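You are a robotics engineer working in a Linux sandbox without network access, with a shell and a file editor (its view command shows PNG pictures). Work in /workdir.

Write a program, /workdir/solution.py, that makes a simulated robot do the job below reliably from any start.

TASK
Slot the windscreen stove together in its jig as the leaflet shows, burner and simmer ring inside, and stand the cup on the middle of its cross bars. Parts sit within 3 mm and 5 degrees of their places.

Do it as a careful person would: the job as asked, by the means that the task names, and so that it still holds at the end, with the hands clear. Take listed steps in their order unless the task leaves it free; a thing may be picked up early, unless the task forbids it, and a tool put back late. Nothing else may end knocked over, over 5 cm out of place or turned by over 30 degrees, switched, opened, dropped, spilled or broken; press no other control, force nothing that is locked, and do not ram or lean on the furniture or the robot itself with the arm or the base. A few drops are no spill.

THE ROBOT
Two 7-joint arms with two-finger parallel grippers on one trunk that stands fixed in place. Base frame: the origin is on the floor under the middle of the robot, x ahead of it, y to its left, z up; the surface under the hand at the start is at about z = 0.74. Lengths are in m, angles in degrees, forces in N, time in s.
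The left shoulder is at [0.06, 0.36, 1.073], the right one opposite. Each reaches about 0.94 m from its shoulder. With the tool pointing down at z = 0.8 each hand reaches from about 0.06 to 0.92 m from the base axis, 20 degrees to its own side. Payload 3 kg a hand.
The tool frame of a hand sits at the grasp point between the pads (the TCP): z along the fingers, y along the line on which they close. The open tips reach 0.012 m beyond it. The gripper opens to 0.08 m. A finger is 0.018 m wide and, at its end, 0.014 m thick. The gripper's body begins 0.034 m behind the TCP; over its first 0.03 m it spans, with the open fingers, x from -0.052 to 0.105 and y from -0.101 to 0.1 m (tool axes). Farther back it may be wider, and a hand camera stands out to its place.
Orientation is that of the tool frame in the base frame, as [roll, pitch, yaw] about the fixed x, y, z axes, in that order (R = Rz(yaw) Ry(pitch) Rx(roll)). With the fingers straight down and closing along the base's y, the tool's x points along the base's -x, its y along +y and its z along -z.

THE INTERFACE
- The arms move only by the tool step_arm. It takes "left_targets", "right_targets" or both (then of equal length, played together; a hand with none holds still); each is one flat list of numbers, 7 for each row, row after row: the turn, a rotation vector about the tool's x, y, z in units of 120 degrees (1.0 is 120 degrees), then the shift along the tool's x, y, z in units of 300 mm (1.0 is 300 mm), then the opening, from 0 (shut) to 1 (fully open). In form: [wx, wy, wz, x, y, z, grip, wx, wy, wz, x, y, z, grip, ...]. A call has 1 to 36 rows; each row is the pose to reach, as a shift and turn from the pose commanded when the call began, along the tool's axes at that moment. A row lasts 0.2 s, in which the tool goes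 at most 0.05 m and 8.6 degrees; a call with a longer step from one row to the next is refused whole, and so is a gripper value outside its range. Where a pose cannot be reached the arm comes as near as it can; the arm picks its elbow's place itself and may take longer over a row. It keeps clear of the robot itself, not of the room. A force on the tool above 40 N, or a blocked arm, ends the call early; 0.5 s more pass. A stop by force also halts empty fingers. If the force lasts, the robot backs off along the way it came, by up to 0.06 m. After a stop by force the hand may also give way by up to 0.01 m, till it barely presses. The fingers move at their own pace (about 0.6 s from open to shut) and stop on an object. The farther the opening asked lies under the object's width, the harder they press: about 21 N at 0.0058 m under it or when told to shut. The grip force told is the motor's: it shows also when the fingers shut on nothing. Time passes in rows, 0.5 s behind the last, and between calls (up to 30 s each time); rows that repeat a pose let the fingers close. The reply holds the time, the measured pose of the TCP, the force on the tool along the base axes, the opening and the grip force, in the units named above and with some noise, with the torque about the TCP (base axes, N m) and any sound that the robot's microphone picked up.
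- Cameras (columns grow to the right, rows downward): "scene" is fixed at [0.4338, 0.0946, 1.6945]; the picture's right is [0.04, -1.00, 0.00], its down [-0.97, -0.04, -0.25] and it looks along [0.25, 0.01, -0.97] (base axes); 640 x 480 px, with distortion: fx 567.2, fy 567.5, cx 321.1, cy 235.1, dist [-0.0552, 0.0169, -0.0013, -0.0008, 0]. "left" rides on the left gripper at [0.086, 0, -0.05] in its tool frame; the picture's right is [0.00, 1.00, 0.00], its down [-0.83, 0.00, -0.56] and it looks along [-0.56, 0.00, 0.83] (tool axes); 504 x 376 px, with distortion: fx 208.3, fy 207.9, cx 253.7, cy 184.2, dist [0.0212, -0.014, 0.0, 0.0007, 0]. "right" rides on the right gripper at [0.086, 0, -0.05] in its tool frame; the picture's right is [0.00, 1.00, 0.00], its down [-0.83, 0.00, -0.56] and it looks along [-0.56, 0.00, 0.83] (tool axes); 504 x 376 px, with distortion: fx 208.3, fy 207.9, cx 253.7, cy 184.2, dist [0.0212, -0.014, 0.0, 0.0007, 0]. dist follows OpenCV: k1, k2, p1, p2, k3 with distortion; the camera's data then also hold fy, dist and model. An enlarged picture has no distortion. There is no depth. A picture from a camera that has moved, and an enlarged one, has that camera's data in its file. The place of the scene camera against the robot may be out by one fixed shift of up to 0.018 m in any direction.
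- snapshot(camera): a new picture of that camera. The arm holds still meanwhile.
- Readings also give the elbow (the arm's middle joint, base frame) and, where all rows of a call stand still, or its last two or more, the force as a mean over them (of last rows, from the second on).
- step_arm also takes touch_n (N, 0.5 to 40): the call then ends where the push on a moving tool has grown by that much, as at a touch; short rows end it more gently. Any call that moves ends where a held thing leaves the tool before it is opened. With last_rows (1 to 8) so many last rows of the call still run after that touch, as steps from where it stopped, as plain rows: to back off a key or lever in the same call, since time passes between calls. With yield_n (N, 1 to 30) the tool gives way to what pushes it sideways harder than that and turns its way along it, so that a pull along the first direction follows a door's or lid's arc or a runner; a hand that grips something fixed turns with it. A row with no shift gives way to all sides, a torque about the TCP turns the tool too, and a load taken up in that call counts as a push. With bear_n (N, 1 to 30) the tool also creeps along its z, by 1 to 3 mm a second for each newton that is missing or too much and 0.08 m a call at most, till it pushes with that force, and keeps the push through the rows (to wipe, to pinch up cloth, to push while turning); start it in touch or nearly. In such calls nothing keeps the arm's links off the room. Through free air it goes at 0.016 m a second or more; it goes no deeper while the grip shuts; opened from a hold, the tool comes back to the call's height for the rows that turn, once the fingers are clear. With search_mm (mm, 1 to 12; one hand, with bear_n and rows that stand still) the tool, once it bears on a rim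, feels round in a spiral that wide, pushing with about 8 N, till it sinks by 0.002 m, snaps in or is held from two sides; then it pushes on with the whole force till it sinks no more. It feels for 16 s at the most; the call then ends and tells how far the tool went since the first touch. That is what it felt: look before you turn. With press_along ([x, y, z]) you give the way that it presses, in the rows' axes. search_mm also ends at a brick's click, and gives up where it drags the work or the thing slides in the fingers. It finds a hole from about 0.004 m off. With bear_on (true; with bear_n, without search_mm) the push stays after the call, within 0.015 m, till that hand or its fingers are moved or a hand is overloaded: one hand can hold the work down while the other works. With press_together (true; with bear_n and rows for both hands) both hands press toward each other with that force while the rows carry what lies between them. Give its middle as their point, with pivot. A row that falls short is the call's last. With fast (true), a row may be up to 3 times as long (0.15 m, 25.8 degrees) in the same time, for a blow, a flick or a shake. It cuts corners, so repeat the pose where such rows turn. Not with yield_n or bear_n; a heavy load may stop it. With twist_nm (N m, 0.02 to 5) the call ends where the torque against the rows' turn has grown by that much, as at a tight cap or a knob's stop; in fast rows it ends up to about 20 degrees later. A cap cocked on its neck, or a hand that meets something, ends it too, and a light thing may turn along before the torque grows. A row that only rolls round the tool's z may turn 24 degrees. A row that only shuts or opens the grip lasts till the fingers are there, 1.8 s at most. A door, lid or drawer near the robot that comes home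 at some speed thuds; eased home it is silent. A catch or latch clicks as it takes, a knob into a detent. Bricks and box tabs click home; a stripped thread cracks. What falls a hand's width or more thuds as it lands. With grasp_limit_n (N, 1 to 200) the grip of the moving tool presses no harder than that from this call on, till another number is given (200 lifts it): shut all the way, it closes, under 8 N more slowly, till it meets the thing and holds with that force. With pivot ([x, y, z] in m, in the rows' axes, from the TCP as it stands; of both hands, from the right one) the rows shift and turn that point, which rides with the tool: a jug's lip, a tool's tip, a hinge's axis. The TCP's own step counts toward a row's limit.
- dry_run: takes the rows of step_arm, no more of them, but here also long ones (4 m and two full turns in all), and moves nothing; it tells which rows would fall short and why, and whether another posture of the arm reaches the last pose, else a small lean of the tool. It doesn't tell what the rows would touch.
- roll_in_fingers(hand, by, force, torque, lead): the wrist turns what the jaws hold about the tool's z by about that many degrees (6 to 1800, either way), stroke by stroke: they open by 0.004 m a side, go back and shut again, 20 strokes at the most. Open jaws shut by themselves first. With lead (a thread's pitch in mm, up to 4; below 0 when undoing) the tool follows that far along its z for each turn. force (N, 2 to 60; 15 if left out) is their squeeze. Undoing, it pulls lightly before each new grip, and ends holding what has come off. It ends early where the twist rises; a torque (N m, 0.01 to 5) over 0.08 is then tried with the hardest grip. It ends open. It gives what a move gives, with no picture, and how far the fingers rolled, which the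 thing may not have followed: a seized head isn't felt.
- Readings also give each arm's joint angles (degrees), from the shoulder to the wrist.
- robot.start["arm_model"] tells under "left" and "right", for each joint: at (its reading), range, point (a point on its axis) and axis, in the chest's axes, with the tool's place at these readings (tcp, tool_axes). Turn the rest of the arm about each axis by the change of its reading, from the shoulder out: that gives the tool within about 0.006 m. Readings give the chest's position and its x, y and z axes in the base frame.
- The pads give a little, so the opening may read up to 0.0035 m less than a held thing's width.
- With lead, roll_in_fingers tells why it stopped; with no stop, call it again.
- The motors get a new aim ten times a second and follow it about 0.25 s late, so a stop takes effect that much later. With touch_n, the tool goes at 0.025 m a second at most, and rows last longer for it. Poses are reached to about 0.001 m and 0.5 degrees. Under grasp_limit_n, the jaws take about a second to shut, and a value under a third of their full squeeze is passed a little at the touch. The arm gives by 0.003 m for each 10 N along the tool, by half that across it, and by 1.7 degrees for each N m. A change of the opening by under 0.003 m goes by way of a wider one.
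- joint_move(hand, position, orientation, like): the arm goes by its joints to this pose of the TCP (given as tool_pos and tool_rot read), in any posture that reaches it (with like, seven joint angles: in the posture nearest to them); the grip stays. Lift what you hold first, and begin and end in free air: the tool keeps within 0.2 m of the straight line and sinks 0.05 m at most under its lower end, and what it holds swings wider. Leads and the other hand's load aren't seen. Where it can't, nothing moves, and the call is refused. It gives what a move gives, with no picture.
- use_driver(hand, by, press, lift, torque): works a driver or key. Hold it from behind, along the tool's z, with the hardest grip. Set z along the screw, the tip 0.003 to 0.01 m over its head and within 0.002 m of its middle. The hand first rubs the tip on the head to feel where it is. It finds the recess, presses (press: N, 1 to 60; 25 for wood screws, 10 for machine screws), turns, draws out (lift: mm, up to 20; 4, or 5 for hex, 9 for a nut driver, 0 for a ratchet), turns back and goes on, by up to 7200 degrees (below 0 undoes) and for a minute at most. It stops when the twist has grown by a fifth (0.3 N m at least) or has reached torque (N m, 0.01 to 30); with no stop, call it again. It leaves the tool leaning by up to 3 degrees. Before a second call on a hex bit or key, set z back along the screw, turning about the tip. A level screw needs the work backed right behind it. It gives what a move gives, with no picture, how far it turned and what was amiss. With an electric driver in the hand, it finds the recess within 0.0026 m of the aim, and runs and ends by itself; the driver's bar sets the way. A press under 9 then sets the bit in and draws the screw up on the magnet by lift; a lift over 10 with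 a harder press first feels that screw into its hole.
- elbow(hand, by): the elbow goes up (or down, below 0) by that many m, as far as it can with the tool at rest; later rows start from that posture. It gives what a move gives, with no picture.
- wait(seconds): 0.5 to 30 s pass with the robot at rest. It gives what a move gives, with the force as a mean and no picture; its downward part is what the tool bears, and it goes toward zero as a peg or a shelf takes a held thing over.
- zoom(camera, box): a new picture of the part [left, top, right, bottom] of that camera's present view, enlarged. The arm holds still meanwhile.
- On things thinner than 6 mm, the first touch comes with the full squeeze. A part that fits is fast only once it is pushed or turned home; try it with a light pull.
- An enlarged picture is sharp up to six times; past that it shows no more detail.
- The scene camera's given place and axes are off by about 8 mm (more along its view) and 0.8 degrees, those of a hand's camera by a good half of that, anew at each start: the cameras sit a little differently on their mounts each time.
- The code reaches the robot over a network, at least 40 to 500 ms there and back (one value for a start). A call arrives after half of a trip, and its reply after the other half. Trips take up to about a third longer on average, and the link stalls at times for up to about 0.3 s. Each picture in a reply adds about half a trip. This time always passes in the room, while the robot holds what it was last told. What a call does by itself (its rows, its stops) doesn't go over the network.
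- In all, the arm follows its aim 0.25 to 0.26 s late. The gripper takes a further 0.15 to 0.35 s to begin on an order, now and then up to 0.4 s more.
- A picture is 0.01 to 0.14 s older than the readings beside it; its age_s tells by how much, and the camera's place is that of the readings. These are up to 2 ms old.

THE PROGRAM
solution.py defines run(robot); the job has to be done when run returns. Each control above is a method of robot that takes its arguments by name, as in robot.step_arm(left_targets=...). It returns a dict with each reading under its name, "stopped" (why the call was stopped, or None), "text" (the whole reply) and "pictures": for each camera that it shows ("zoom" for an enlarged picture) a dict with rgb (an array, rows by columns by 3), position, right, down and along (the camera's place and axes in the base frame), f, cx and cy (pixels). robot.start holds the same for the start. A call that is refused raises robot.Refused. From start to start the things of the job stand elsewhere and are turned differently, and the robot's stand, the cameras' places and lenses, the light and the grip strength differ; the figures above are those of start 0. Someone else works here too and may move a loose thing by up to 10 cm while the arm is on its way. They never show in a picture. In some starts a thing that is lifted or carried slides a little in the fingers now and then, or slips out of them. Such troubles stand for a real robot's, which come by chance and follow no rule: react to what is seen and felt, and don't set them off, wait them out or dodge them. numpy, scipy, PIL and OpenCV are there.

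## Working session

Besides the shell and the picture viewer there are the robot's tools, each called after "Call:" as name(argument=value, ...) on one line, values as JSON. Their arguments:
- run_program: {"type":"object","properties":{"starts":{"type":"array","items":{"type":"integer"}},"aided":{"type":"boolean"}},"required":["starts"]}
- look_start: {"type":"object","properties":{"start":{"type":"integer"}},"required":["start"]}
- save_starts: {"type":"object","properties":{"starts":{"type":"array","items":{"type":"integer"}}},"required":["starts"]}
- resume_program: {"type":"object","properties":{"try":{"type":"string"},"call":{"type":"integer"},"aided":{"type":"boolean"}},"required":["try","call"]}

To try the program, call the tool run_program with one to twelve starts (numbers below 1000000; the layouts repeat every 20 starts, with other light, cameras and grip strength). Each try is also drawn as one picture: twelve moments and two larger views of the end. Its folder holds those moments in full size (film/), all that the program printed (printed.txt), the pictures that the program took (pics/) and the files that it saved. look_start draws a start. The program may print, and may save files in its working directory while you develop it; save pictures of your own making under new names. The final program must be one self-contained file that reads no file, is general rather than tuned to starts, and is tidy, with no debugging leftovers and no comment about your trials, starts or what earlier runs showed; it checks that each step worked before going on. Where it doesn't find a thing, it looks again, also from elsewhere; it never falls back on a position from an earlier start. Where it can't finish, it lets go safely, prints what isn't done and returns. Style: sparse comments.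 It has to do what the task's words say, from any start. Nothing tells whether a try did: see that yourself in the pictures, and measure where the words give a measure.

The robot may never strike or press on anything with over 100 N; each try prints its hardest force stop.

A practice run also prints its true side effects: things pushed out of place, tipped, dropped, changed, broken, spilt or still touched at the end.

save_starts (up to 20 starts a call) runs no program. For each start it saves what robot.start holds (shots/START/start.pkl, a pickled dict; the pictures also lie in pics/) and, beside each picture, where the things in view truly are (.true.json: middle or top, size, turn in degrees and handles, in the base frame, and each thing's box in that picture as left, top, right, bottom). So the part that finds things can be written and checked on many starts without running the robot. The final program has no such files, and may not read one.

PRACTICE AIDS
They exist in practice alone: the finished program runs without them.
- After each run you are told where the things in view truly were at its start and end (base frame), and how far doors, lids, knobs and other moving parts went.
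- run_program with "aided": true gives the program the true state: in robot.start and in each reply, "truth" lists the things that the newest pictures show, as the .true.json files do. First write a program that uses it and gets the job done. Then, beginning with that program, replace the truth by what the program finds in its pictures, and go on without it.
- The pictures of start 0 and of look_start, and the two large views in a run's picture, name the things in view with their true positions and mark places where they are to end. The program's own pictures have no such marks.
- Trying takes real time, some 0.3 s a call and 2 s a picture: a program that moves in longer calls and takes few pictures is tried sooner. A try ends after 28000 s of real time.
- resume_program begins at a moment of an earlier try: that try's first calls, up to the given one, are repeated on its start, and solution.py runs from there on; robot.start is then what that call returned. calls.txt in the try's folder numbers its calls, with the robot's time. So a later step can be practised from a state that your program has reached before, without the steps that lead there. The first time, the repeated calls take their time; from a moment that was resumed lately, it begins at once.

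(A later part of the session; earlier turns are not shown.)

```bash
cd /workdir; ls; wc -l src/*.py shim.py mock.py; cat build.sh; cat src/a_geo.py src/b_models.py
```

```text
build.sh
core.py
dev.py
exp1.py
exp2.py
fm.sh
geo.py
good_v1.py
lib0.py
mock.py
mont.py
pics
refit.py
runs
shim.py
shots
solution.py
src
src_v2
start0
t1.py
t10.py
t11.py
t12.py
t13.py
t14.py
t15.py
t16.py
t17.py
t2.py
t3.py
t4.py
t5.py
t6.py
t7.py
t8.py
t9.py
tmp
vis.py
   98 src/a_geo.py
  246 src/b_models.py
  290 src/c_vision.py
  218 src/d_arms.py
  175 src/e_plan.py
  200 src/f_scene.py
  251 src/g_hands.py
  166 src/h_job.py
   96 shim.py
   74 mock.py
 1814 total
#!/bin/bash
cd /workdir
cat src/[a-z]_*.py > core.py
if [ "$1" = dev ]; then cat core.py shim.py > solution.py; else cp core.py solution.py; fi
"""Builds the windscreen stove in the leaflet's order and stands the cup on it.

Both hand cameras are first calibrated on the jig. Each part is then found by fitting its edges,
grasped clear of its neighbours, measured again in the fingers just above its place,
lowered by touch, and checked once it is let go.
"""
import collections
import contextlib
import functools
import heapq
import itertools

import cv2
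import numpy as np
from scipy.optimize import least_squares
from scipy.spatial.transform import Rotation as Rot

MM = 0.001
X, Y, Z = np.eye(3)
MM_DEG = np.array([MM] * 3 + [np.pi / 180] * 3)


class Trouble(Exception):
    """A step did not work."""


# ---------------------------------------------------------------- geometry

def unit(v):
    return v / np.maximum(np.linalg.norm(v, axis=-1, keepdims=True), 1e-12)


def frame(R=None, p=(0, 0, 0)):
    T = np.eye(4)
    if R is not None:
        T[:3, :3] = R
    T[:3, 3] = p
    return T


def turn(axis, degrees):
    return frame(Rot.from_rotvec(np.asarray(axis, float) * degrees, degrees=True).as_matrix())


def shift(x=0.0, y=0.0, z=0.0):
    return frame(p=(x, y, z))


def twist(v):
    """The pose, or poses, of a shift and a rotation vector."""
    T = np.tile(np.eye(4), v.shape[:-1] + (1, 1))
    T[..., :3, :3], T[..., :3, 3] = Rot.from_rotvec(v[..., 3:]).as_matrix(), v[..., :3]
    return T


def untwist(T):
    return np.r_[T[:3, 3], Rot.from_matrix(T[:3, :3]).as_rotvec()]


def inv(T):
    return frame(T[:3, :3].T, -T[:3, :3].T @ T[:3, 3])


def apply(T, P):
    return np.asarray(P) @ T[:3, :3].T + T[:3, 3]


def swing(a, b):
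    """The smallest turn that takes direction a to b."""
    axis = np.cross(a, b)
    if np.linalg.norm(axis) < 1e-9:
        return np.eye(4) if a @ b > 0 else turn(X, 180)
    return turn(unit(axis), between(a, b))


def between(a, b):
    return np.degrees(np.arctan2(np.linalg.norm(np.cross(a, b)), np.dot(a, b)))


def apart(A, B):
    """Distance and angle between two poses."""
    d = untwist(inv(A) @ B)
    return np.linalg.norm(d[:3]), np.degrees(np.linalg.norm(d[3:]))


def turned_about(point, rotation):
    return shift(*point) @ rotation @ shift(*-np.asarray(point))


def bearing(v):
    return np.degrees(np.arctan2(v[1], v[0]))


def circle(n):
    a = np.linspace(0, 2 * np.pi, n, endpoint=False)
    return np.c_[np.cos(a), np.sin(a), 0 * a]


# ---------------------------------------------------------------- solids (sizes given in mm)

class Box:
    """A plain block in the frame `at` that only hides things or is in the way."""

    def __init__(self, x0, x1, y0, y1, z0, z1, at=np.eye(4)):
        self.at = at
        self.lo = np.array([min(x0, x1), min(y0, y1), min(z0, z1)]) * MM
        self.hi = np.array([max(x0, x1), max(y0, y1), max(z0, z1)]) * MM

    def inside(self, P):
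        return np.ones(P.shape[:-1], bool)

    def distance(self, P):
        d = np.abs(apply(inv(self.at), P) - (self.lo + self.hi) / 2) - (self.hi - self.lo) / 2
        return np.linalg.norm(np.maximum(d, 0), axis=-1) + np.minimum(d.max(-1), 0)

    def skin(self, step):
        """Points all over the faces."""
        lines = [np.linspace(a, b, 2 + int((b - a) / step)) for a, b in zip(self.lo, self.hi)]
        P = np.stack(np.meshgrid(*lines), -1).reshape(-1, 3)
        return apply(self.at, P[np.any((P == self.lo) | (P == self.hi), 1)])


class Prism(Box):
    """An outline with holes, drawn out along the z of the frame `at`."""

    def __init__(self, outline, z0, z1, at=np.eye(4), holes=(), step=2.0, weight=1.0):
        loops = [np.array(loop, float) * MM for loop in (outline, *holes)]
        z0, z1 = z0 * MM, z1 * MM
        self.at, self.weight = at, weight
        self.lo, self.hi = np.r_[loops[0].min(0), z0], np.r_[loops[0].max(0), z1]
        self.cell = max(0.1 * MM, (self.hi - self.lo)[:2].max() / 1200)
        self.mask = np.zeros(np.ceil((self.hi - self.lo)[1::-1] / self.cell).astype(int) + 1, np.uint8)
        rows = []

        def edge(a, b, n1, n2):
            n = max(1, round(np.linalg.norm(b - a) / (step * MM)))
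            rows.extend((a + (b - a) * (i + 0.5) / n, unit(b - a), n1, n2) for i in range(n))

        for k, loop in enumerate(loops):
            corners = np.round((loop - self.lo[:2]) / self.cell * 16).astype(np.int32)
            cv2.fillPoly(self.mask, [corners], int(k == 0), shift=4)
            ahead = np.roll(loop, -1, 0)
            sense = np.sign(np.sum(loop[:, 0] * ahead[:, 1] - loop[:, 1] * ahead[:, 0])) * (-1 if k else 1)
            d = unit(ahead - loop)
            out = np.c_[d[:, 1], -d[:, 0], np.zeros(len(d))] * sense
            for i, (a, b) in enumerate(zip(loop, ahead)):
                edge(np.r_[a, z0], np.r_[b, z0], out[i], -Z)
                edge(np.r_[a, z1], np.r_[b, z1], out[i], Z)
                if out[i] @ out[i - 1] < 0.85:
                    edge(np.r_[a, z0], np.r_[a, z1], out[i], out[i - 1])
        rows = np.array(rows)
        self.points = apply(at, rows[:, 0])
        self.tangents, self.n1, self.n2 = (rows[:, i] @ at[:3, :3].T for i in (1, 2, 3))

    def edges(self, eye):
        """Points, tangents, outward directions and weights of the edges that face the eye."""
        ray = unit(eye - self.points)
        f1, f2 = np.sum(ray * self.n1, 1), np.sum(ray * self.n2, 1)
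        ok = np.maximum(f1, f2) > 0
        w = np.where(np.minimum(f1, f2) < 0.02, 1.0, 0.4) * self.weight
        return self.points[ok], self.tangents[ok], unit(self.n1 + self.n2)[ok], w[ok]

    def inside(self, P):
        ij = np.round((P[..., :2] - self.lo[:2]) / self.cell).astype(int)
        ij = np.clip(ij, 0, np.array(self.mask.shape[::-1]) - 1)
        return self.mask[ij[..., 1], ij[..., 0]] > 0


class Tube:
    """A round solid about z. `rims` gives the weights of its circles: outer and inner, foot and top."""

    def __init__(self, r0, r1, z0, z1, rims=(1, 1, 1, 1)):
        self.at, self.r0, self.r1 = np.eye(4), r0 * MM, r1 * MM
        self.lo, self.hi = np.array([-r1, -r1, z0]) * MM, np.array([r1, r1, z1]) * MM
        self.rims = list(zip(itertools.product(((self.r1, 1), (self.r0, -1)), ((z0 * MM, -Z), (z1 * MM, Z))), rims))
        self.points = np.concatenate([circle(48) * self.r1 + Z * z * MM
                                      for z in np.linspace(z0, z1, 2 + int((z1 - z0) / 8))])

    def edges(self, eye):
        out, rows = circle(72), []
        for ((r, sense), (z, end)), weight in self.rims:
            P = out * r + Z * z
            ray = unit(eye - P)
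            ok = np.maximum(np.sum(ray * out, 1) * sense, ray @ end) > 0
            rows.append((P[ok], np.cross(Z, out)[ok], unit(out * sense + end)[ok], np.full(ok.sum(), weight * (r > 0))))
        far = np.hypot(*eye[:2])
        z = np.arange(self.lo[2] + MM, self.hi[2], 2 * MM)
        for side in (-1, 1) if far > self.r1 * 1.05 else ():
            a = np.arctan2(eye[1], eye[0]) + side * np.arccos(self.r1 / far)
            n = np.tile([np.cos(a), np.sin(a), 0], (len(z), 1))
            rows.append((n * self.r1 + z[:, None] * Z, 0 * n + Z, n, np.ones(len(z))))
        return tuple(np.concatenate(column) for column in zip(*rows))

    def inside(self, P):
        r = np.hypot(P[..., 0], P[..., 1])
        return (r >= self.r0) & (r <= self.r1)

    def distance(self, P):
        out = np.hypot(P[..., 0], P[..., 1]) - self.r1
        up = np.maximum(self.lo[2] - P[..., 2], P[..., 2] - self.hi[2])
        return np.hypot(np.maximum(out, 0), np.maximum(up, 0)) + np.minimum(np.maximum(out, up), 0)


def block(x0, x1, y0, y1, z0, z1, **options):
    return Prism([(x0, y0), (x1, y0), (x1, y1), (x0, y1)], z0, z1, **options)


def edges_of(solids, eye):
    return [np.concatenate(column) for column in zip(*(solid.edges(eye) for solid in solids))]


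def unhidden(P, eye, things):
    """Which of the points the eye sees past the (solids, pose) pairs."""
    free = np.ones(len(P), bool)
    for solids, T in things:
        for solid in solids:
            back = inv(T @ solid.at)
            a = apply(back, P)
            d = apply(back, eye) - a
            d[np.abs(d) < 1e-9] = 1e-9
            t0, t1 = (solid.lo - a) / d, (solid.hi - a) / d
            near, far = np.maximum(np.minimum(t0, t1).max(1), 0), np.minimum(np.maximum(t0, t1).min(1), 1)
            hit = free & (near < far)
            if hit.any():
                t = near[hit, None] + (far - near)[hit, None] * np.linspace(0.01, 0.99, 20)
                free[hit] = ~solid.inside(a[hit, None] + d[hit, None] * t[..., None]).any(1)
    return free


# ---------------------------------------------------------------- the kit
# The board's frame is at the middle of its top, x away from the robot.

BOARD_Z, BOARD_THICK = 0.752, 12 * MM
FLOOR_TOP, SPAN = 3.0, 46.0
RACK_X, RACKS = 60, ((120, 12), (170, 12), (220, 12), (-120, 12), (-170, 8), (-220, 8))

BOARD = block(-140, 140, -260, 260, -12, 0, step=4)
TABLE = Box(-900, 900, -1500, 1500, -100, -12)
LEAFLET = Box(0, 340, -280, 280, -80, 0, at=shift(172 * MM, 0, -BOARD_THICK) @ turn(Y, -55))
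BACK_ROW = [Box(135, 400, 300, 1200, -12, 85), Box(190, 400, -350, -900, -12, 60)]
RACK_BLOCKS = [block(RACK_X - 28, RACK_X + 28, y + s * 1.3, y + s * 8, 0, h, step=4)
               for y, h in RACKS for s in (-1, 1)]
JIG = [solid for s in (-1, 1) for solid in (block(-70.3, 70.3, s * 61.35, s * 70.3, 0, 4.1, weight=0.6),
                                            block(s * 61.35, s * 70.3, -60.2, 60.2, 0, 4.1, weight=0.6))]
RAIL = np.array([(1.2, FLOOR_TOP), (4.15, FLOOR_TOP), (4.15, 17.1), (2.63, 17.1), (1.2, 14.6)])
FLOOR = [block(-59.8, 59.8, -59.8, 59.8, 0, FLOOR_TOP), Tube(25.7, 27.7, FLOOR_TOP, 6.1, rims=(0, 0.5, 0, 0.7))] + [
    Prism(RAIL * [side, 1] + [y, 0], -30, 30, at=frame(np.array([Y, Z, X]).T))
    for y in (-SPAN, SPAN) for side in (-1, 1)]


def sheet(height, lower, upper, holes_at=None):
    """A 114 mm plate along x with chamfered slots (x, depth) from below and from above."""
    def side(slots):
        points = [(-57, 1.5), (-55.5, 0)]
        for x, depth in slots:
            points += [(x - 4.1, 0), (x - 1.6, 2.5), (x - 1.6, depth), (x + 1.6, depth), (x + 1.6, 2.5), (x + 4.1, 0)]
        return np.array(points + [(55.5, 0), (57, 1.5)])

    outline = np.r_[side(lower), (side(upper) * [1, -1] + [0, height])[::-1]]
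    holes = [circle(12)[:, :2] * 3.5 + [x, holes_at] for x in range(-30, 31, 12) if holes_at]
    return [Prism(outline, -1, 1, at=turn(X, 90), holes=holes)]


class Part:
    """A piece of the kit. Its frame is at the middle of its foot, z up when built in.

    It goes in by `sinks`, and the fingertips reach `depth` down its sides. Each of `turns` leaves it the same.
    `sketch` holds the closed loops of its rough outline about its middle.
    """

    def __init__(self, name, solids, height, goal, sinks, depth):
        self.name, self.solids, self.goal = name, list(solids), goal
        self.height, self.sinks, self.depth = height * MM, sinks * MM, depth * MM
        self.points = np.concatenate([solid.points for solid in solids])
        self.middle = Z * self.height / 2
        self.flip = turned_about(self.middle, turn(Y, 180))
        self.pose = self.whereabouts = None
        self.placed, self.rests_on, self.misses = False, [], 0

    @property
    def centre(self):
        return apply(self.pose, self.middle)

    def change(self, A, B):
        """How far its middle and its upright differ between two poses."""
        return np.linalg.norm(apply(A, self.middle) - apply(B, self.middle)), between(A[:3, 2], B[:3, 2])


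class Plate(Part):
    width, reach, feet = 2 * MM, 66 * MM, np.outer((-SPAN, SPAN), X) * MM
    turns = [turn(Z, 0), turn(Z, 180)]

    def __init__(self, name, solids, height, goal, sinks, depth, rack, crossed=False):
        super().__init__(name, solids, height, goal, sinks, depth)
        self.rack, self.crossed = shift(RACK_X * MM, RACKS[rack][0] * MM), crossed
        corners = np.array([(-57, 0, -height / 2), (57, 0, -height / 2), (57, 0, height / 2), (-57, 0, height / 2)]) * MM
        self.sketch = np.concatenate([np.linspace(a, b, round(np.linalg.norm(b - a) / 0.014), endpoint=False)
                                      for a, b in zip(corners, np.roll(corners, -1, 0))])[None]


class Round(Part):
    feet = np.zeros((1, 3))
    turns = [turn(Z, yaw) for yaw in range(0, 360, 15)]

    def __init__(self, name, solids, height, goal, sinks, depth, radius, colour, paint):
        super().__init__(name, solids, height, goal, sinks, depth)
        self.width, self.reach, self.colour = 2 * radius * MM, np.hypot(radius, height / 2) * MM, colour
        self.sketch = np.array([circle(14) * (radius + 0.5) * MM + end * self.middle for end in (-1, 1)])
        self.paint = np.concatenate([(circle(36) * r + Z * z) * MM for r, z, _ in paint])
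        self.paint_normals = np.concatenate([circle(36) * (up == 0) + Z * up for _, _, up in paint])


def make_kit():
    """The parts in the leaflet's order, with their places on the floor plate."""
    def place(x, y, z, yaw=0):
        return shift(x * MM, y * MM, (FLOOR_TOP + z) * MM) @ turn(Z, yaw)

    slots, notches = [(-SPAN, 32.3), (SPAN, 32.3)], [(-SPAN, 6), (SPAN, 6)]
    side_wall = sheet(64, [], [slots[0], (0, 6), slots[1]], holes_at=24)
    end_wall = sheet(64, slots, [(0, 6)], holes_at=13)
    burner = [Tube(0, 24, 0, 26, rims=(0.6, 0, 0, 0)), Tube(0, 24.3, 26, 27, rims=(0.3, 0.3, 0, 0)),
              Tube(0, 23.6, 27, 29.6, rims=(0, 0.7, 0, 0)), Tube(0, 15, 29.6, 30, rims=(0, 2, 0, 0))]
    ring = [Tube(25, 27, 0, 11, rims=(1, 0.7, 0.5, 0)), Tube(10.1, 26.3, 10, 12, rims=(0, 0.3, 0.4, 2))]
    cup = [Tube(27.2, 29, 0.4, 61.6, rims=(0.7, 0.6, 0, 1)), Tube(0, 27.2, 0, 2, rims=(0, 0, 0, 0)),
           Tube(29, 29.6, 42, 54.2, rims=(1, 1, 0, 0))]
    ring_paint = ([(r, 12.3, 1) for r in (13, 18, 22, 25)] + [(27.3, z, 0) for z in (3, 8)]
                  + [(r, 9.7, -1) for r in (13, 18, 22)])
    kit = [
        Round('burner', burner, 30, place(0, 0, 0), 3.5, 22, 24, 'blue', [(24.4, z, 0) for z in range(3, 25, 4)]),
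        Round('simmer ring', ring, 12, place(0, 0, 20), 10, 9.5, 27, 'brass', ring_paint),
        Plate('first side wall', side_wall, 64, place(0, -SPAN, 0), 14.5, 28, rack=0),
        Plate('second side wall', side_wall, 64, place(0, SPAN, 0), 14.5, 28, rack=1),
        Plate('first end wall', end_wall, 64, place(SPAN, 0, 0, 90), 64, 28, rack=2),
        Plate('second end wall', end_wall, 64, place(-SPAN, 0, 0, 90), 64, 28, rack=3),
        Plate('brass cross bar', sheet(24, notches, [(0, 12)]), 24, place(0, 0, 52, 90), 12, 13.5, rack=4),
        Plate('red cross bar', sheet(24, [notches[0], (0, 12), notches[1]], []), 24, place(0, 0, 52), 24, 13.5,
              rack=5, crossed=True),
        Round('cup', cup, 62, place(0, 0, 76), 0, 32, 29.6, 'orange', [(30, z, 0) for z in (44, 48, 52)]),
    ]
    for k, below in ((1, [0]), (4, [2, 3]), (5, [2, 3]), (6, [2, 3]), (7, [4, 5]), (8, [6, 7])):
        kit[k].rests_on = [kit[i] for i in below]
    return kit
```

```bash
cd /workdir; cat src/c_vision.py
```

```text
# ---------------------------------------------------------------- vision

# Hue from and to, saturation from and to, least value.
COLOURS = {'blue': (205, 255, 0.45, 1, 0.05), 'brass': (34, 56, 0.58, 1, 0.08), 'orange': (13, 31, 0.62, 1, 0.12),
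           'wood': (22, 46, 0.2, 0.58, 0.12)}


class View:
    """A picture whose camera, with axes right, down and along, stands at T."""

    def __init__(self, picture, T=None):
        axes = np.array([picture['right'], picture['down'], picture['along']]).T
        self.T = frame(Rot.from_matrix(axes).as_matrix(), picture['position']) if T is None else T
        self.rgb, self.dist = picture['rgb'], picture.get('dist')
        self.f = np.array([picture['f'], picture.get('fy', picture['f'])])
        self.c = np.array([picture['cx'], picture['cy']])
        self.size, self.hands = np.array(self.rgb.shape[1::-1]), []
        self.image = cv2.GaussianBlur(np.sqrt(self.rgb.astype(np.float32) + 4), (0, 0), 0.7)
        self.hsv = cv2.cvtColor(np.maximum(self.image ** 2 - 4, 0) / 255, cv2.COLOR_RGB2HSV)

    @property
    def eye(self):
        return self.T[:3, 3]

    def bend(self, xy):
        if self.dist is None:
            return xy
        k1, k2, p1, p2, k3 = self.dist
        x, y = xy[..., 0], xy[..., 1]
        r2 = np.minimum(x * x + y * y, 3)
        g = 1 + r2 * (k1 + r2 * (k2 + r2 * k3))
        return np.stack([x * g + 2 * p1 * x * y + p2 * (r2 + 2 * x * x),
                         y * g + 2 * p2 * x * y + p1 * (r2 + 2 * y * y)], -1)

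    def project(self, P):
        C = apply(inv(self.T), P)
        return self.bend(C[..., :2] / np.maximum(C[..., 2:], 1e-4)) * self.f + self.c

    def on_plane(self, uv, z):
        """Where the rays through pixels meet the level z."""
        xy = seen = (np.asarray(uv, float) - self.c) / self.f
        for _ in range(4):
            xy = xy + seen - self.bend(xy)
        ray = xy @ self.T[:3, :2].T + self.T[:3, 2]
        return self.eye + ray * (z - self.eye[2]) / np.minimum(ray[..., 2:], -1e-3)

    def within(self, uv, margin=3):
        return np.all((uv > margin) & (uv < self.size - 1 - margin), -1)

    def sees(self, P, things=()):
        ok = self.within(self.project(P)) & ((P - self.eye) @ self.T[:3, 2] > 0.02)
        ok[ok] = unhidden(P[ok], self.eye, [*things, *self.hands])
        return ok

    def mask(self, colour):
        h0, h1, s0, s1, v0 = COLOURS[colour]
        h, s, v = np.moveaxis(self.hsv, 2, 0)
        return ((h >= h0) & (h <= h1) & (s >= s0) & (s <= s1) & (v >= v0)).astype(np.uint8)

    def blobs(self, colour):
        """Middle and area in pixels of each patch of a colour."""
        _, _, stats, middles = cv2.connectedComponentsWithStats(self.mask(colour))
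        return [(m, s[4]) for m, s in zip(middles[1:], stats[1:]) if s[4] >= 8]

    def profiles(self, uv, normal, reach):
        """Edge strength across each point, every half pixel from -reach to reach."""
        across = uv[:, None] + normal[:, None] * np.arange(-reach - 1, reach + 1.1, 0.5)[:, None]
        side = normal[:, None, ::-1] * [1, -1]
        a, b, c = (sample(self.image, across + side * k) for k in (-2, 0, 2))
        mean = (a + b + c) / 3
        strength = np.linalg.norm(mean[:, 4:] - mean[:, :-4], axis=2)
        return np.maximum(strength - 0.4 * np.linalg.norm(a - c, axis=2)[:, 2:-2], 0)


def sample(image, uv):
    uv = np.clip(uv, -10, 2000).astype(np.float32)
    return cv2.remap(image, uv[..., 0], uv[..., 1], cv2.INTER_LINEAR, borderMode=cv2.BORDER_REPLICATE)


class Fit:
    """The pose that best lays a model's edges on those in the views.

    It is sought near `start`, by shifts and turns in the frame `about` of spread `sigma`
    (mm and degrees). `others` are (solids, pose) pairs that may hide the model.
    `score` is the share of the visible edges that were found; `merit` also counts how many they are.
    """
    FULL, FAINT = 0.9, 0.2

    def __init__(self, views, solids, start, sigma, about=None, others=()):
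        self.views, self.solids, self.others = views, solids, list(others)
        self.about = start if about is None else about
        self.rest = inv(self.about) @ start
        self.sigma = np.array(sigma) * MM_DEG
        self.x, self.information, self.score, self.merit = np.zeros(6), np.eye(6), 0.0, -np.inf
        for width in (1.0, 0.25):
            if not self.choose_points():
                return
            self.anneal(width)
        if self.choose_points():
            for reach in (3, 2, 1.5, 1.5):
                self.refine(reach)

    @property
    def T(self):
        return self.pose(self.x)

    @property
    def covariance(self):
        return np.linalg.inv(self.information) * np.outer(self.sigma, self.sigma)

    def pose(self, x):
        return self.about @ twist(x * self.sigma) @ self.rest

    def choose_points(self):
        T, self.points = self.T, []
        for view in self.views:
            eye = apply(inv(T), view.eye)
            P, D, N, W = edges_of(self.solids, eye)
            ok = W > 0
            ok[ok] = view.sees(apply(T, (P + N * 0.2 * MM)[ok]), [(self.solids, T)] + self.others)
            # Edges seen end-on crowd their points into a few pixels.
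            W = W * np.minimum(1, 1.5 * np.linalg.norm(np.cross(D, unit(P - eye)), axis=1))
            if ok.any():
                self.points.append((view, P[ok], D[ok], W[ok]))
        self.count = sum(len(p[1]) for p in self.points)
        return self.count >= 20

    def linearise(self):
        T = self.T
        moved = [self.pose(self.x + e * 1e-3) for e in np.eye(6)]
        for view, P, D, W in self.points:
            uv = view.project(apply(T, P))
            normal = unit(view.project(apply(T, P + D * 1e-4)) - uv)[:, ::-1] * [1, -1]
            J = np.stack([np.sum((view.project(apply(M, P)) - uv) * normal, 1) * 1e3 for M in moved], 1)
            yield view, uv, normal, J, W * view.within(uv)

    def anneal(self, width):
        """A population search over the whole spread, on edge profiles that get ever sharper."""
        terms = list(self.linearise())
        J, W = (np.concatenate([term[i] for term in terms]) for i in (3, 4))
        typical = np.sqrt(np.mean(np.sum(J * J, 1))) * width
        reach = int(np.clip(3.5 * typical, 6, 110))
        G = np.concatenate([view.profiles(uv, normal, reach) for view, uv, normal, _, _ in terms])
        G = np.minimum(G / self.FULL, 1)
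        G -= 0.7 * cv2.blur(G, (41, 1))
        rng = np.random.default_rng(0)
        some = rng.permutation(len(J))[:500]
        J, G = J[some].astype(np.float32), (G[some] * W[some, None]).astype(np.float32)
        rows, metric = np.arange(len(J)) * G.shape[1], J.T @ J / len(J)
        pool = np.r_[np.zeros((1, 6)), rng.normal(size=(2500, 6)) * width * rng.choice([0.3, 1, 1.4], (2500, 1))]
        for blur in np.geomspace(max(typical / 5, 1.0), 0.5, 9):
            soft = cv2.GaussianBlur(G, (0, 0), 2 * blur, sigmaY=0.01)
            soft[:, [0, -1]] = 0
            index = np.clip((pool.astype(np.float32) @ J.T + reach) * 2 + 0.5, 0, G.shape[1] - 1).astype(np.int32)
            value = soft.ravel()[index + rows].sum(1) * np.exp(-0.006 * np.sum((pool + self.x) ** 2, 1))
            best = pool[np.argsort(-value)[:40]]
            step = np.linalg.cholesky(np.linalg.inv(metric / (0.7 * blur) ** 2 + np.eye(6) / (0.5 * width) ** 2))
            jumps = rng.normal(size=(1200, 6)) @ step.T * rng.choice([0.4, 1, 2], (1200, 1))
            pool = np.r_[best, np.zeros((1, 6)), np.repeat(best, 30, 0) + jumps]
        self.x = self.x + best[0]

    def refine(self, reach):
        H, g, found, total = np.eye(6), -self.x, 0.0, 1e-9
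        offsets = np.arange(-4, 4.1, 0.5)
        for view, uv, normal, J, W in self.linearise():
            G = view.profiles(uv, normal, 4)
            peaks = G[:, 1:-1] * (G[:, 1:-1] >= G[:, :-2]) * (G[:, 1:-1] > G[:, 2:])
            i = 1 + np.argmax(np.minimum(peaks, self.FULL) * np.exp(-(offsets[1:-1] / reach) ** 2), 1)
            k = np.arange(len(i))
            a, b, c, strength = G[k, i - 1], G[k, i], G[k, i + 1], peaks[k, i - 1]
            d = offsets[i] + 0.5 * np.clip(0.5 * (a - c) / np.minimum(a - 2 * b + c, -1e-6), -0.5, 0.5)
            w = 0.4 * W * np.minimum(strength / self.FULL, 1) * (strength > self.FAINT) / (1 + (3 * d / reach) ** 2)
            H, g = H + J.T @ (J * w[:, None]), g + J.T @ (w * d)
            found += np.sum(W * (np.abs(d) < 1.3) * (strength > self.FAINT))
            total += W.sum()
        self.x = self.x + np.linalg.solve(H, g)
        self.information, self.score, self.merit = H, found / total, found - 0.55 * total


def loose_edges(view, things, backdrop):
    """The edges of a view that are not those of known things or of the backdrop, as doubled directions."""
    gx, gy = (cv2.Sobel(view.image, -1, *order) / 4 for order in ((1, 0), (0, 1)))
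    power = np.sum(gx * gx + gy * gy, 2)
    field = np.dstack([np.sum(gy * gy - gx * gx, 2), np.sum(-2 * gx * gy, 2)])
    grid = np.stack(np.meshgrid(*(np.arange(2, n, 4) for n in view.size)), -1)
    hidden = ~unhidden(view.on_plane(grid, BOARD_Z).reshape(-1, 3), view.eye, [*backdrop, *view.hands])
    known = cv2.resize(hidden.reshape(grid.shape[:2]).astype(np.uint8), power.shape[::-1])
    for solids, T in things:
        P, D, N, _ = edges_of(solids, apply(inv(T), view.eye))
        ok = view.sees(apply(T, P + N * 0.2 * MM), things)
        ends = view.project(apply(T, np.stack([P - D * 2.2 * MM, P + D * 2.2 * MM], 1)[ok]))
        cv2.polylines(known, list(np.round(ends).astype(np.int32)), False, 1, 5)
    return field * (np.clip((np.sqrt(power) - 0.2) / 0.4, 0, 1) * (1 - known) / (power + 1e-6))[..., None]


def likeness(part, pool, view, field, blur):
    """How well the part's sketch, with its middle at each pose of the pool, lies on the edges."""
    spread = blur * view.f[0] / np.linalg.norm(pool[0, :3, 3] - view.eye)
    soft = cv2.GaussianBlur(field, (0, 0), spread) * max(1, 0.8 * spread)
    sketch = np.insert(part.sketch.reshape(-1, 3), 3, 1, axis=1).T.astype(np.float32)
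    lens = np.array([[view.f[0], 0, view.c[0]], [0, view.f[1], view.c[1]], [0, 0, 1]]) @ inv(view.T)[:3]
    values = []
    for some in np.array_split(pool, 1 + len(pool) // 5000):
        P = ((lens @ some).astype(np.float32).reshape(-1, 4) @ sketch).reshape(len(some), 3, *part.sketch.shape[:2])
        uv = P[:, :2] / np.maximum(P[:, 2:], 0.01)
        d = np.roll(uv, -1, 3) - uv
        (u, v), (du, dv) = (a.reshape(len(some), 2, -1).swapaxes(0, 1) for a in (uv + d / 2, d))
        seen = cv2.remap(soft, u, v, cv2.INTER_LINEAR)
        along = (seen[..., 0] * (du * du - dv * dv) + seen[..., 1] * 2 * du * dv) / (du * du + dv * dv + 1)
        values.append(np.clip(along, -0.1, 0.8).mean(1))
    return np.concatenate(values)


def search(part, pool, views, things, backdrop=()):
    """The few poses of a part that best explain the loose edges, bred from a pool of poses of its middle."""
    fields = [loose_edges(view, things, backdrop) for view in views]
    rng, brood = np.random.default_rng(0), max(len(pool) // 5, 8000)
    for blur, keep in zip(np.geomspace(7, 1.2, 9) * MM, np.geomspace(brood / 20, 4, 9).astype(int)):
        value = sum(likeness(part, pool, view, field, blur) for view, field in zip(views, fields))
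        pool = pool[np.argsort(-value)[:keep * 200]]
        # Only the best of those that are much alike goes on.
        axis = pool[:, :3, 0 if isinstance(part, Plate) else 2]
        kind = np.c_[pool[:, :3, 3] / 0.012, 2 * axis[:, [0, 1, 0]] * axis[:, [0, 1, 1]], 3 * pool[:, 2, 2] ** 2]
        best = pool[np.sort(np.unique(np.round(kind), axis=0, return_index=True)[1])[:keep]]
        steps = rng.normal(size=(brood, 6)) * blur * np.r_[1, 1, 1, 1 / (part.reach * np.array([0.5, 1, 1]))]
        pool = np.r_[best, best[np.arange(brood) % len(best)] @ twist(steps * rng.choice([0.35, 0.7, 1.2], (brood, 1)))]
    return [T @ shift(*-part.middle) for T in best]


def scatter(part, centre, radius):
    """Many poses in which a part's middle might lie within the radius of a place."""
    rng, n = np.random.default_rng(0), int(2e4 + 1e7 * radius ** 2)
    roll = np.choose(rng.choice(3, n, p=(0.2, 0.45, 0.35) if isinstance(part, Plate) else (0.6, 0.25, 0.15)),
                     [rng.normal(0, 10, n), rng.normal(90, 10, n), rng.uniform(0, 180, n)])
    angles = np.c_[roll, rng.normal(size=n) * rng.choice([4, 12, 35], n), rng.uniform(0, 360, n)]
    pool = twist(np.c_[np.zeros((n, 3)), Rot.from_euler('xyz', angles, degrees=True).as_rotvec()])
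    lowest = (pool[:, 2, :3] @ part.sketch.reshape(-1, 3).T).min(1)
    level = np.choose(rng.choice(3, n, p=(0.5, 0.35, 0.15)), [rng.choice([-12, 0], n), *rng.uniform(0, [15, 80], (n, 2)).T])
    pool[:, :3, 3] = centre + unit(rng.normal(size=(n, 3)) * [1, 1, 0]) * radius * rng.uniform(size=(n, 1)) ** 0.65
    pool[:, 2, 3] = BOARD_Z + level * MM - lowest
    return pool


def match_board(views):
    """The board's rough pose from its wood and the grey floor plate in it, and how well it matches."""
    cell = 4 * MM
    xs, ys = np.arange(0.1, 1.2, cell), np.arange(-0.8, 0.8, cell)
    grid = np.stack(np.meshgrid(xs, ys, [BOARD_Z], indexing='ij'), -1)[:, :, 0]
    wood, count = np.zeros(grid.shape[:2]), np.zeros(grid.shape[:2])
    for view in views:
        uv = view.project(grid)
        seen = view.within(uv)
        wood += seen * (2 * sample(view.mask('wood').astype(np.float32), uv) - 0.7)
        count += seen
    wood = (wood / np.maximum(count, 1)).astype(np.float32)
    span = np.arange(-85, 86) * cell
    best = (-np.inf, None)
    for yaw in sorted(range(-45, 46, 3), key=abs):
        x, y = np.moveaxis(np.stack(np.meshgrid(span, span, indexing='ij'), -1) @ turn(Z, yaw)[:2, :2], 2, 0)
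        on = (abs(x) < 0.14) & (abs(y) < 0.26)
        around = (abs(x) < 0.17) & (abs(y) < 0.29) & ~on
        plate = np.maximum(abs(x), abs(y)) < 0.06
        template = on * ~((x > 0) & (abs(y) > 0.1)) - 1.5 * around - 4.0 * plate
        score = cv2.filter2D(wood, -1, template.astype(np.float32), borderType=cv2.BORDER_CONSTANT)
        i, j = np.unravel_index(score.argmax(), score.shape)
        if score[i, j] > best[0]:
            best = (score[i, j], shift(xs[i], ys[j], BOARD_Z) @ turn(Z, yaw))
    return best[1], best[0] / 9000


def painted(part, T, view, others=()):
    """Pixels at which a round part at T shows its colour, and the area that each stands for."""
    P = apply(T, part.paint)
    facing = np.sum((part.paint_normals @ T[:3, :3].T) * unit(view.eye - P), 1)
    ok = facing > 0.1
    ok[ok] = view.sees(P[ok], [(part.solids, T), *others])
    return view.project(P[ok]), facing[ok] * np.hypot(*part.paint[ok, :2].T)


def paint_match(part, T, views, others=()):
    """The share of the colour expected of a round part at T that is there; None if none could show."""
    found = total = 0.0
    for view in views:
        uv, area = painted(part, T, view, others)
        if len(uv) > 8:
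            found += sample(view.mask(part.colour).astype(np.float32), uv[None])[0] @ area
            total += area.sum()
    return found / total if total else None
```

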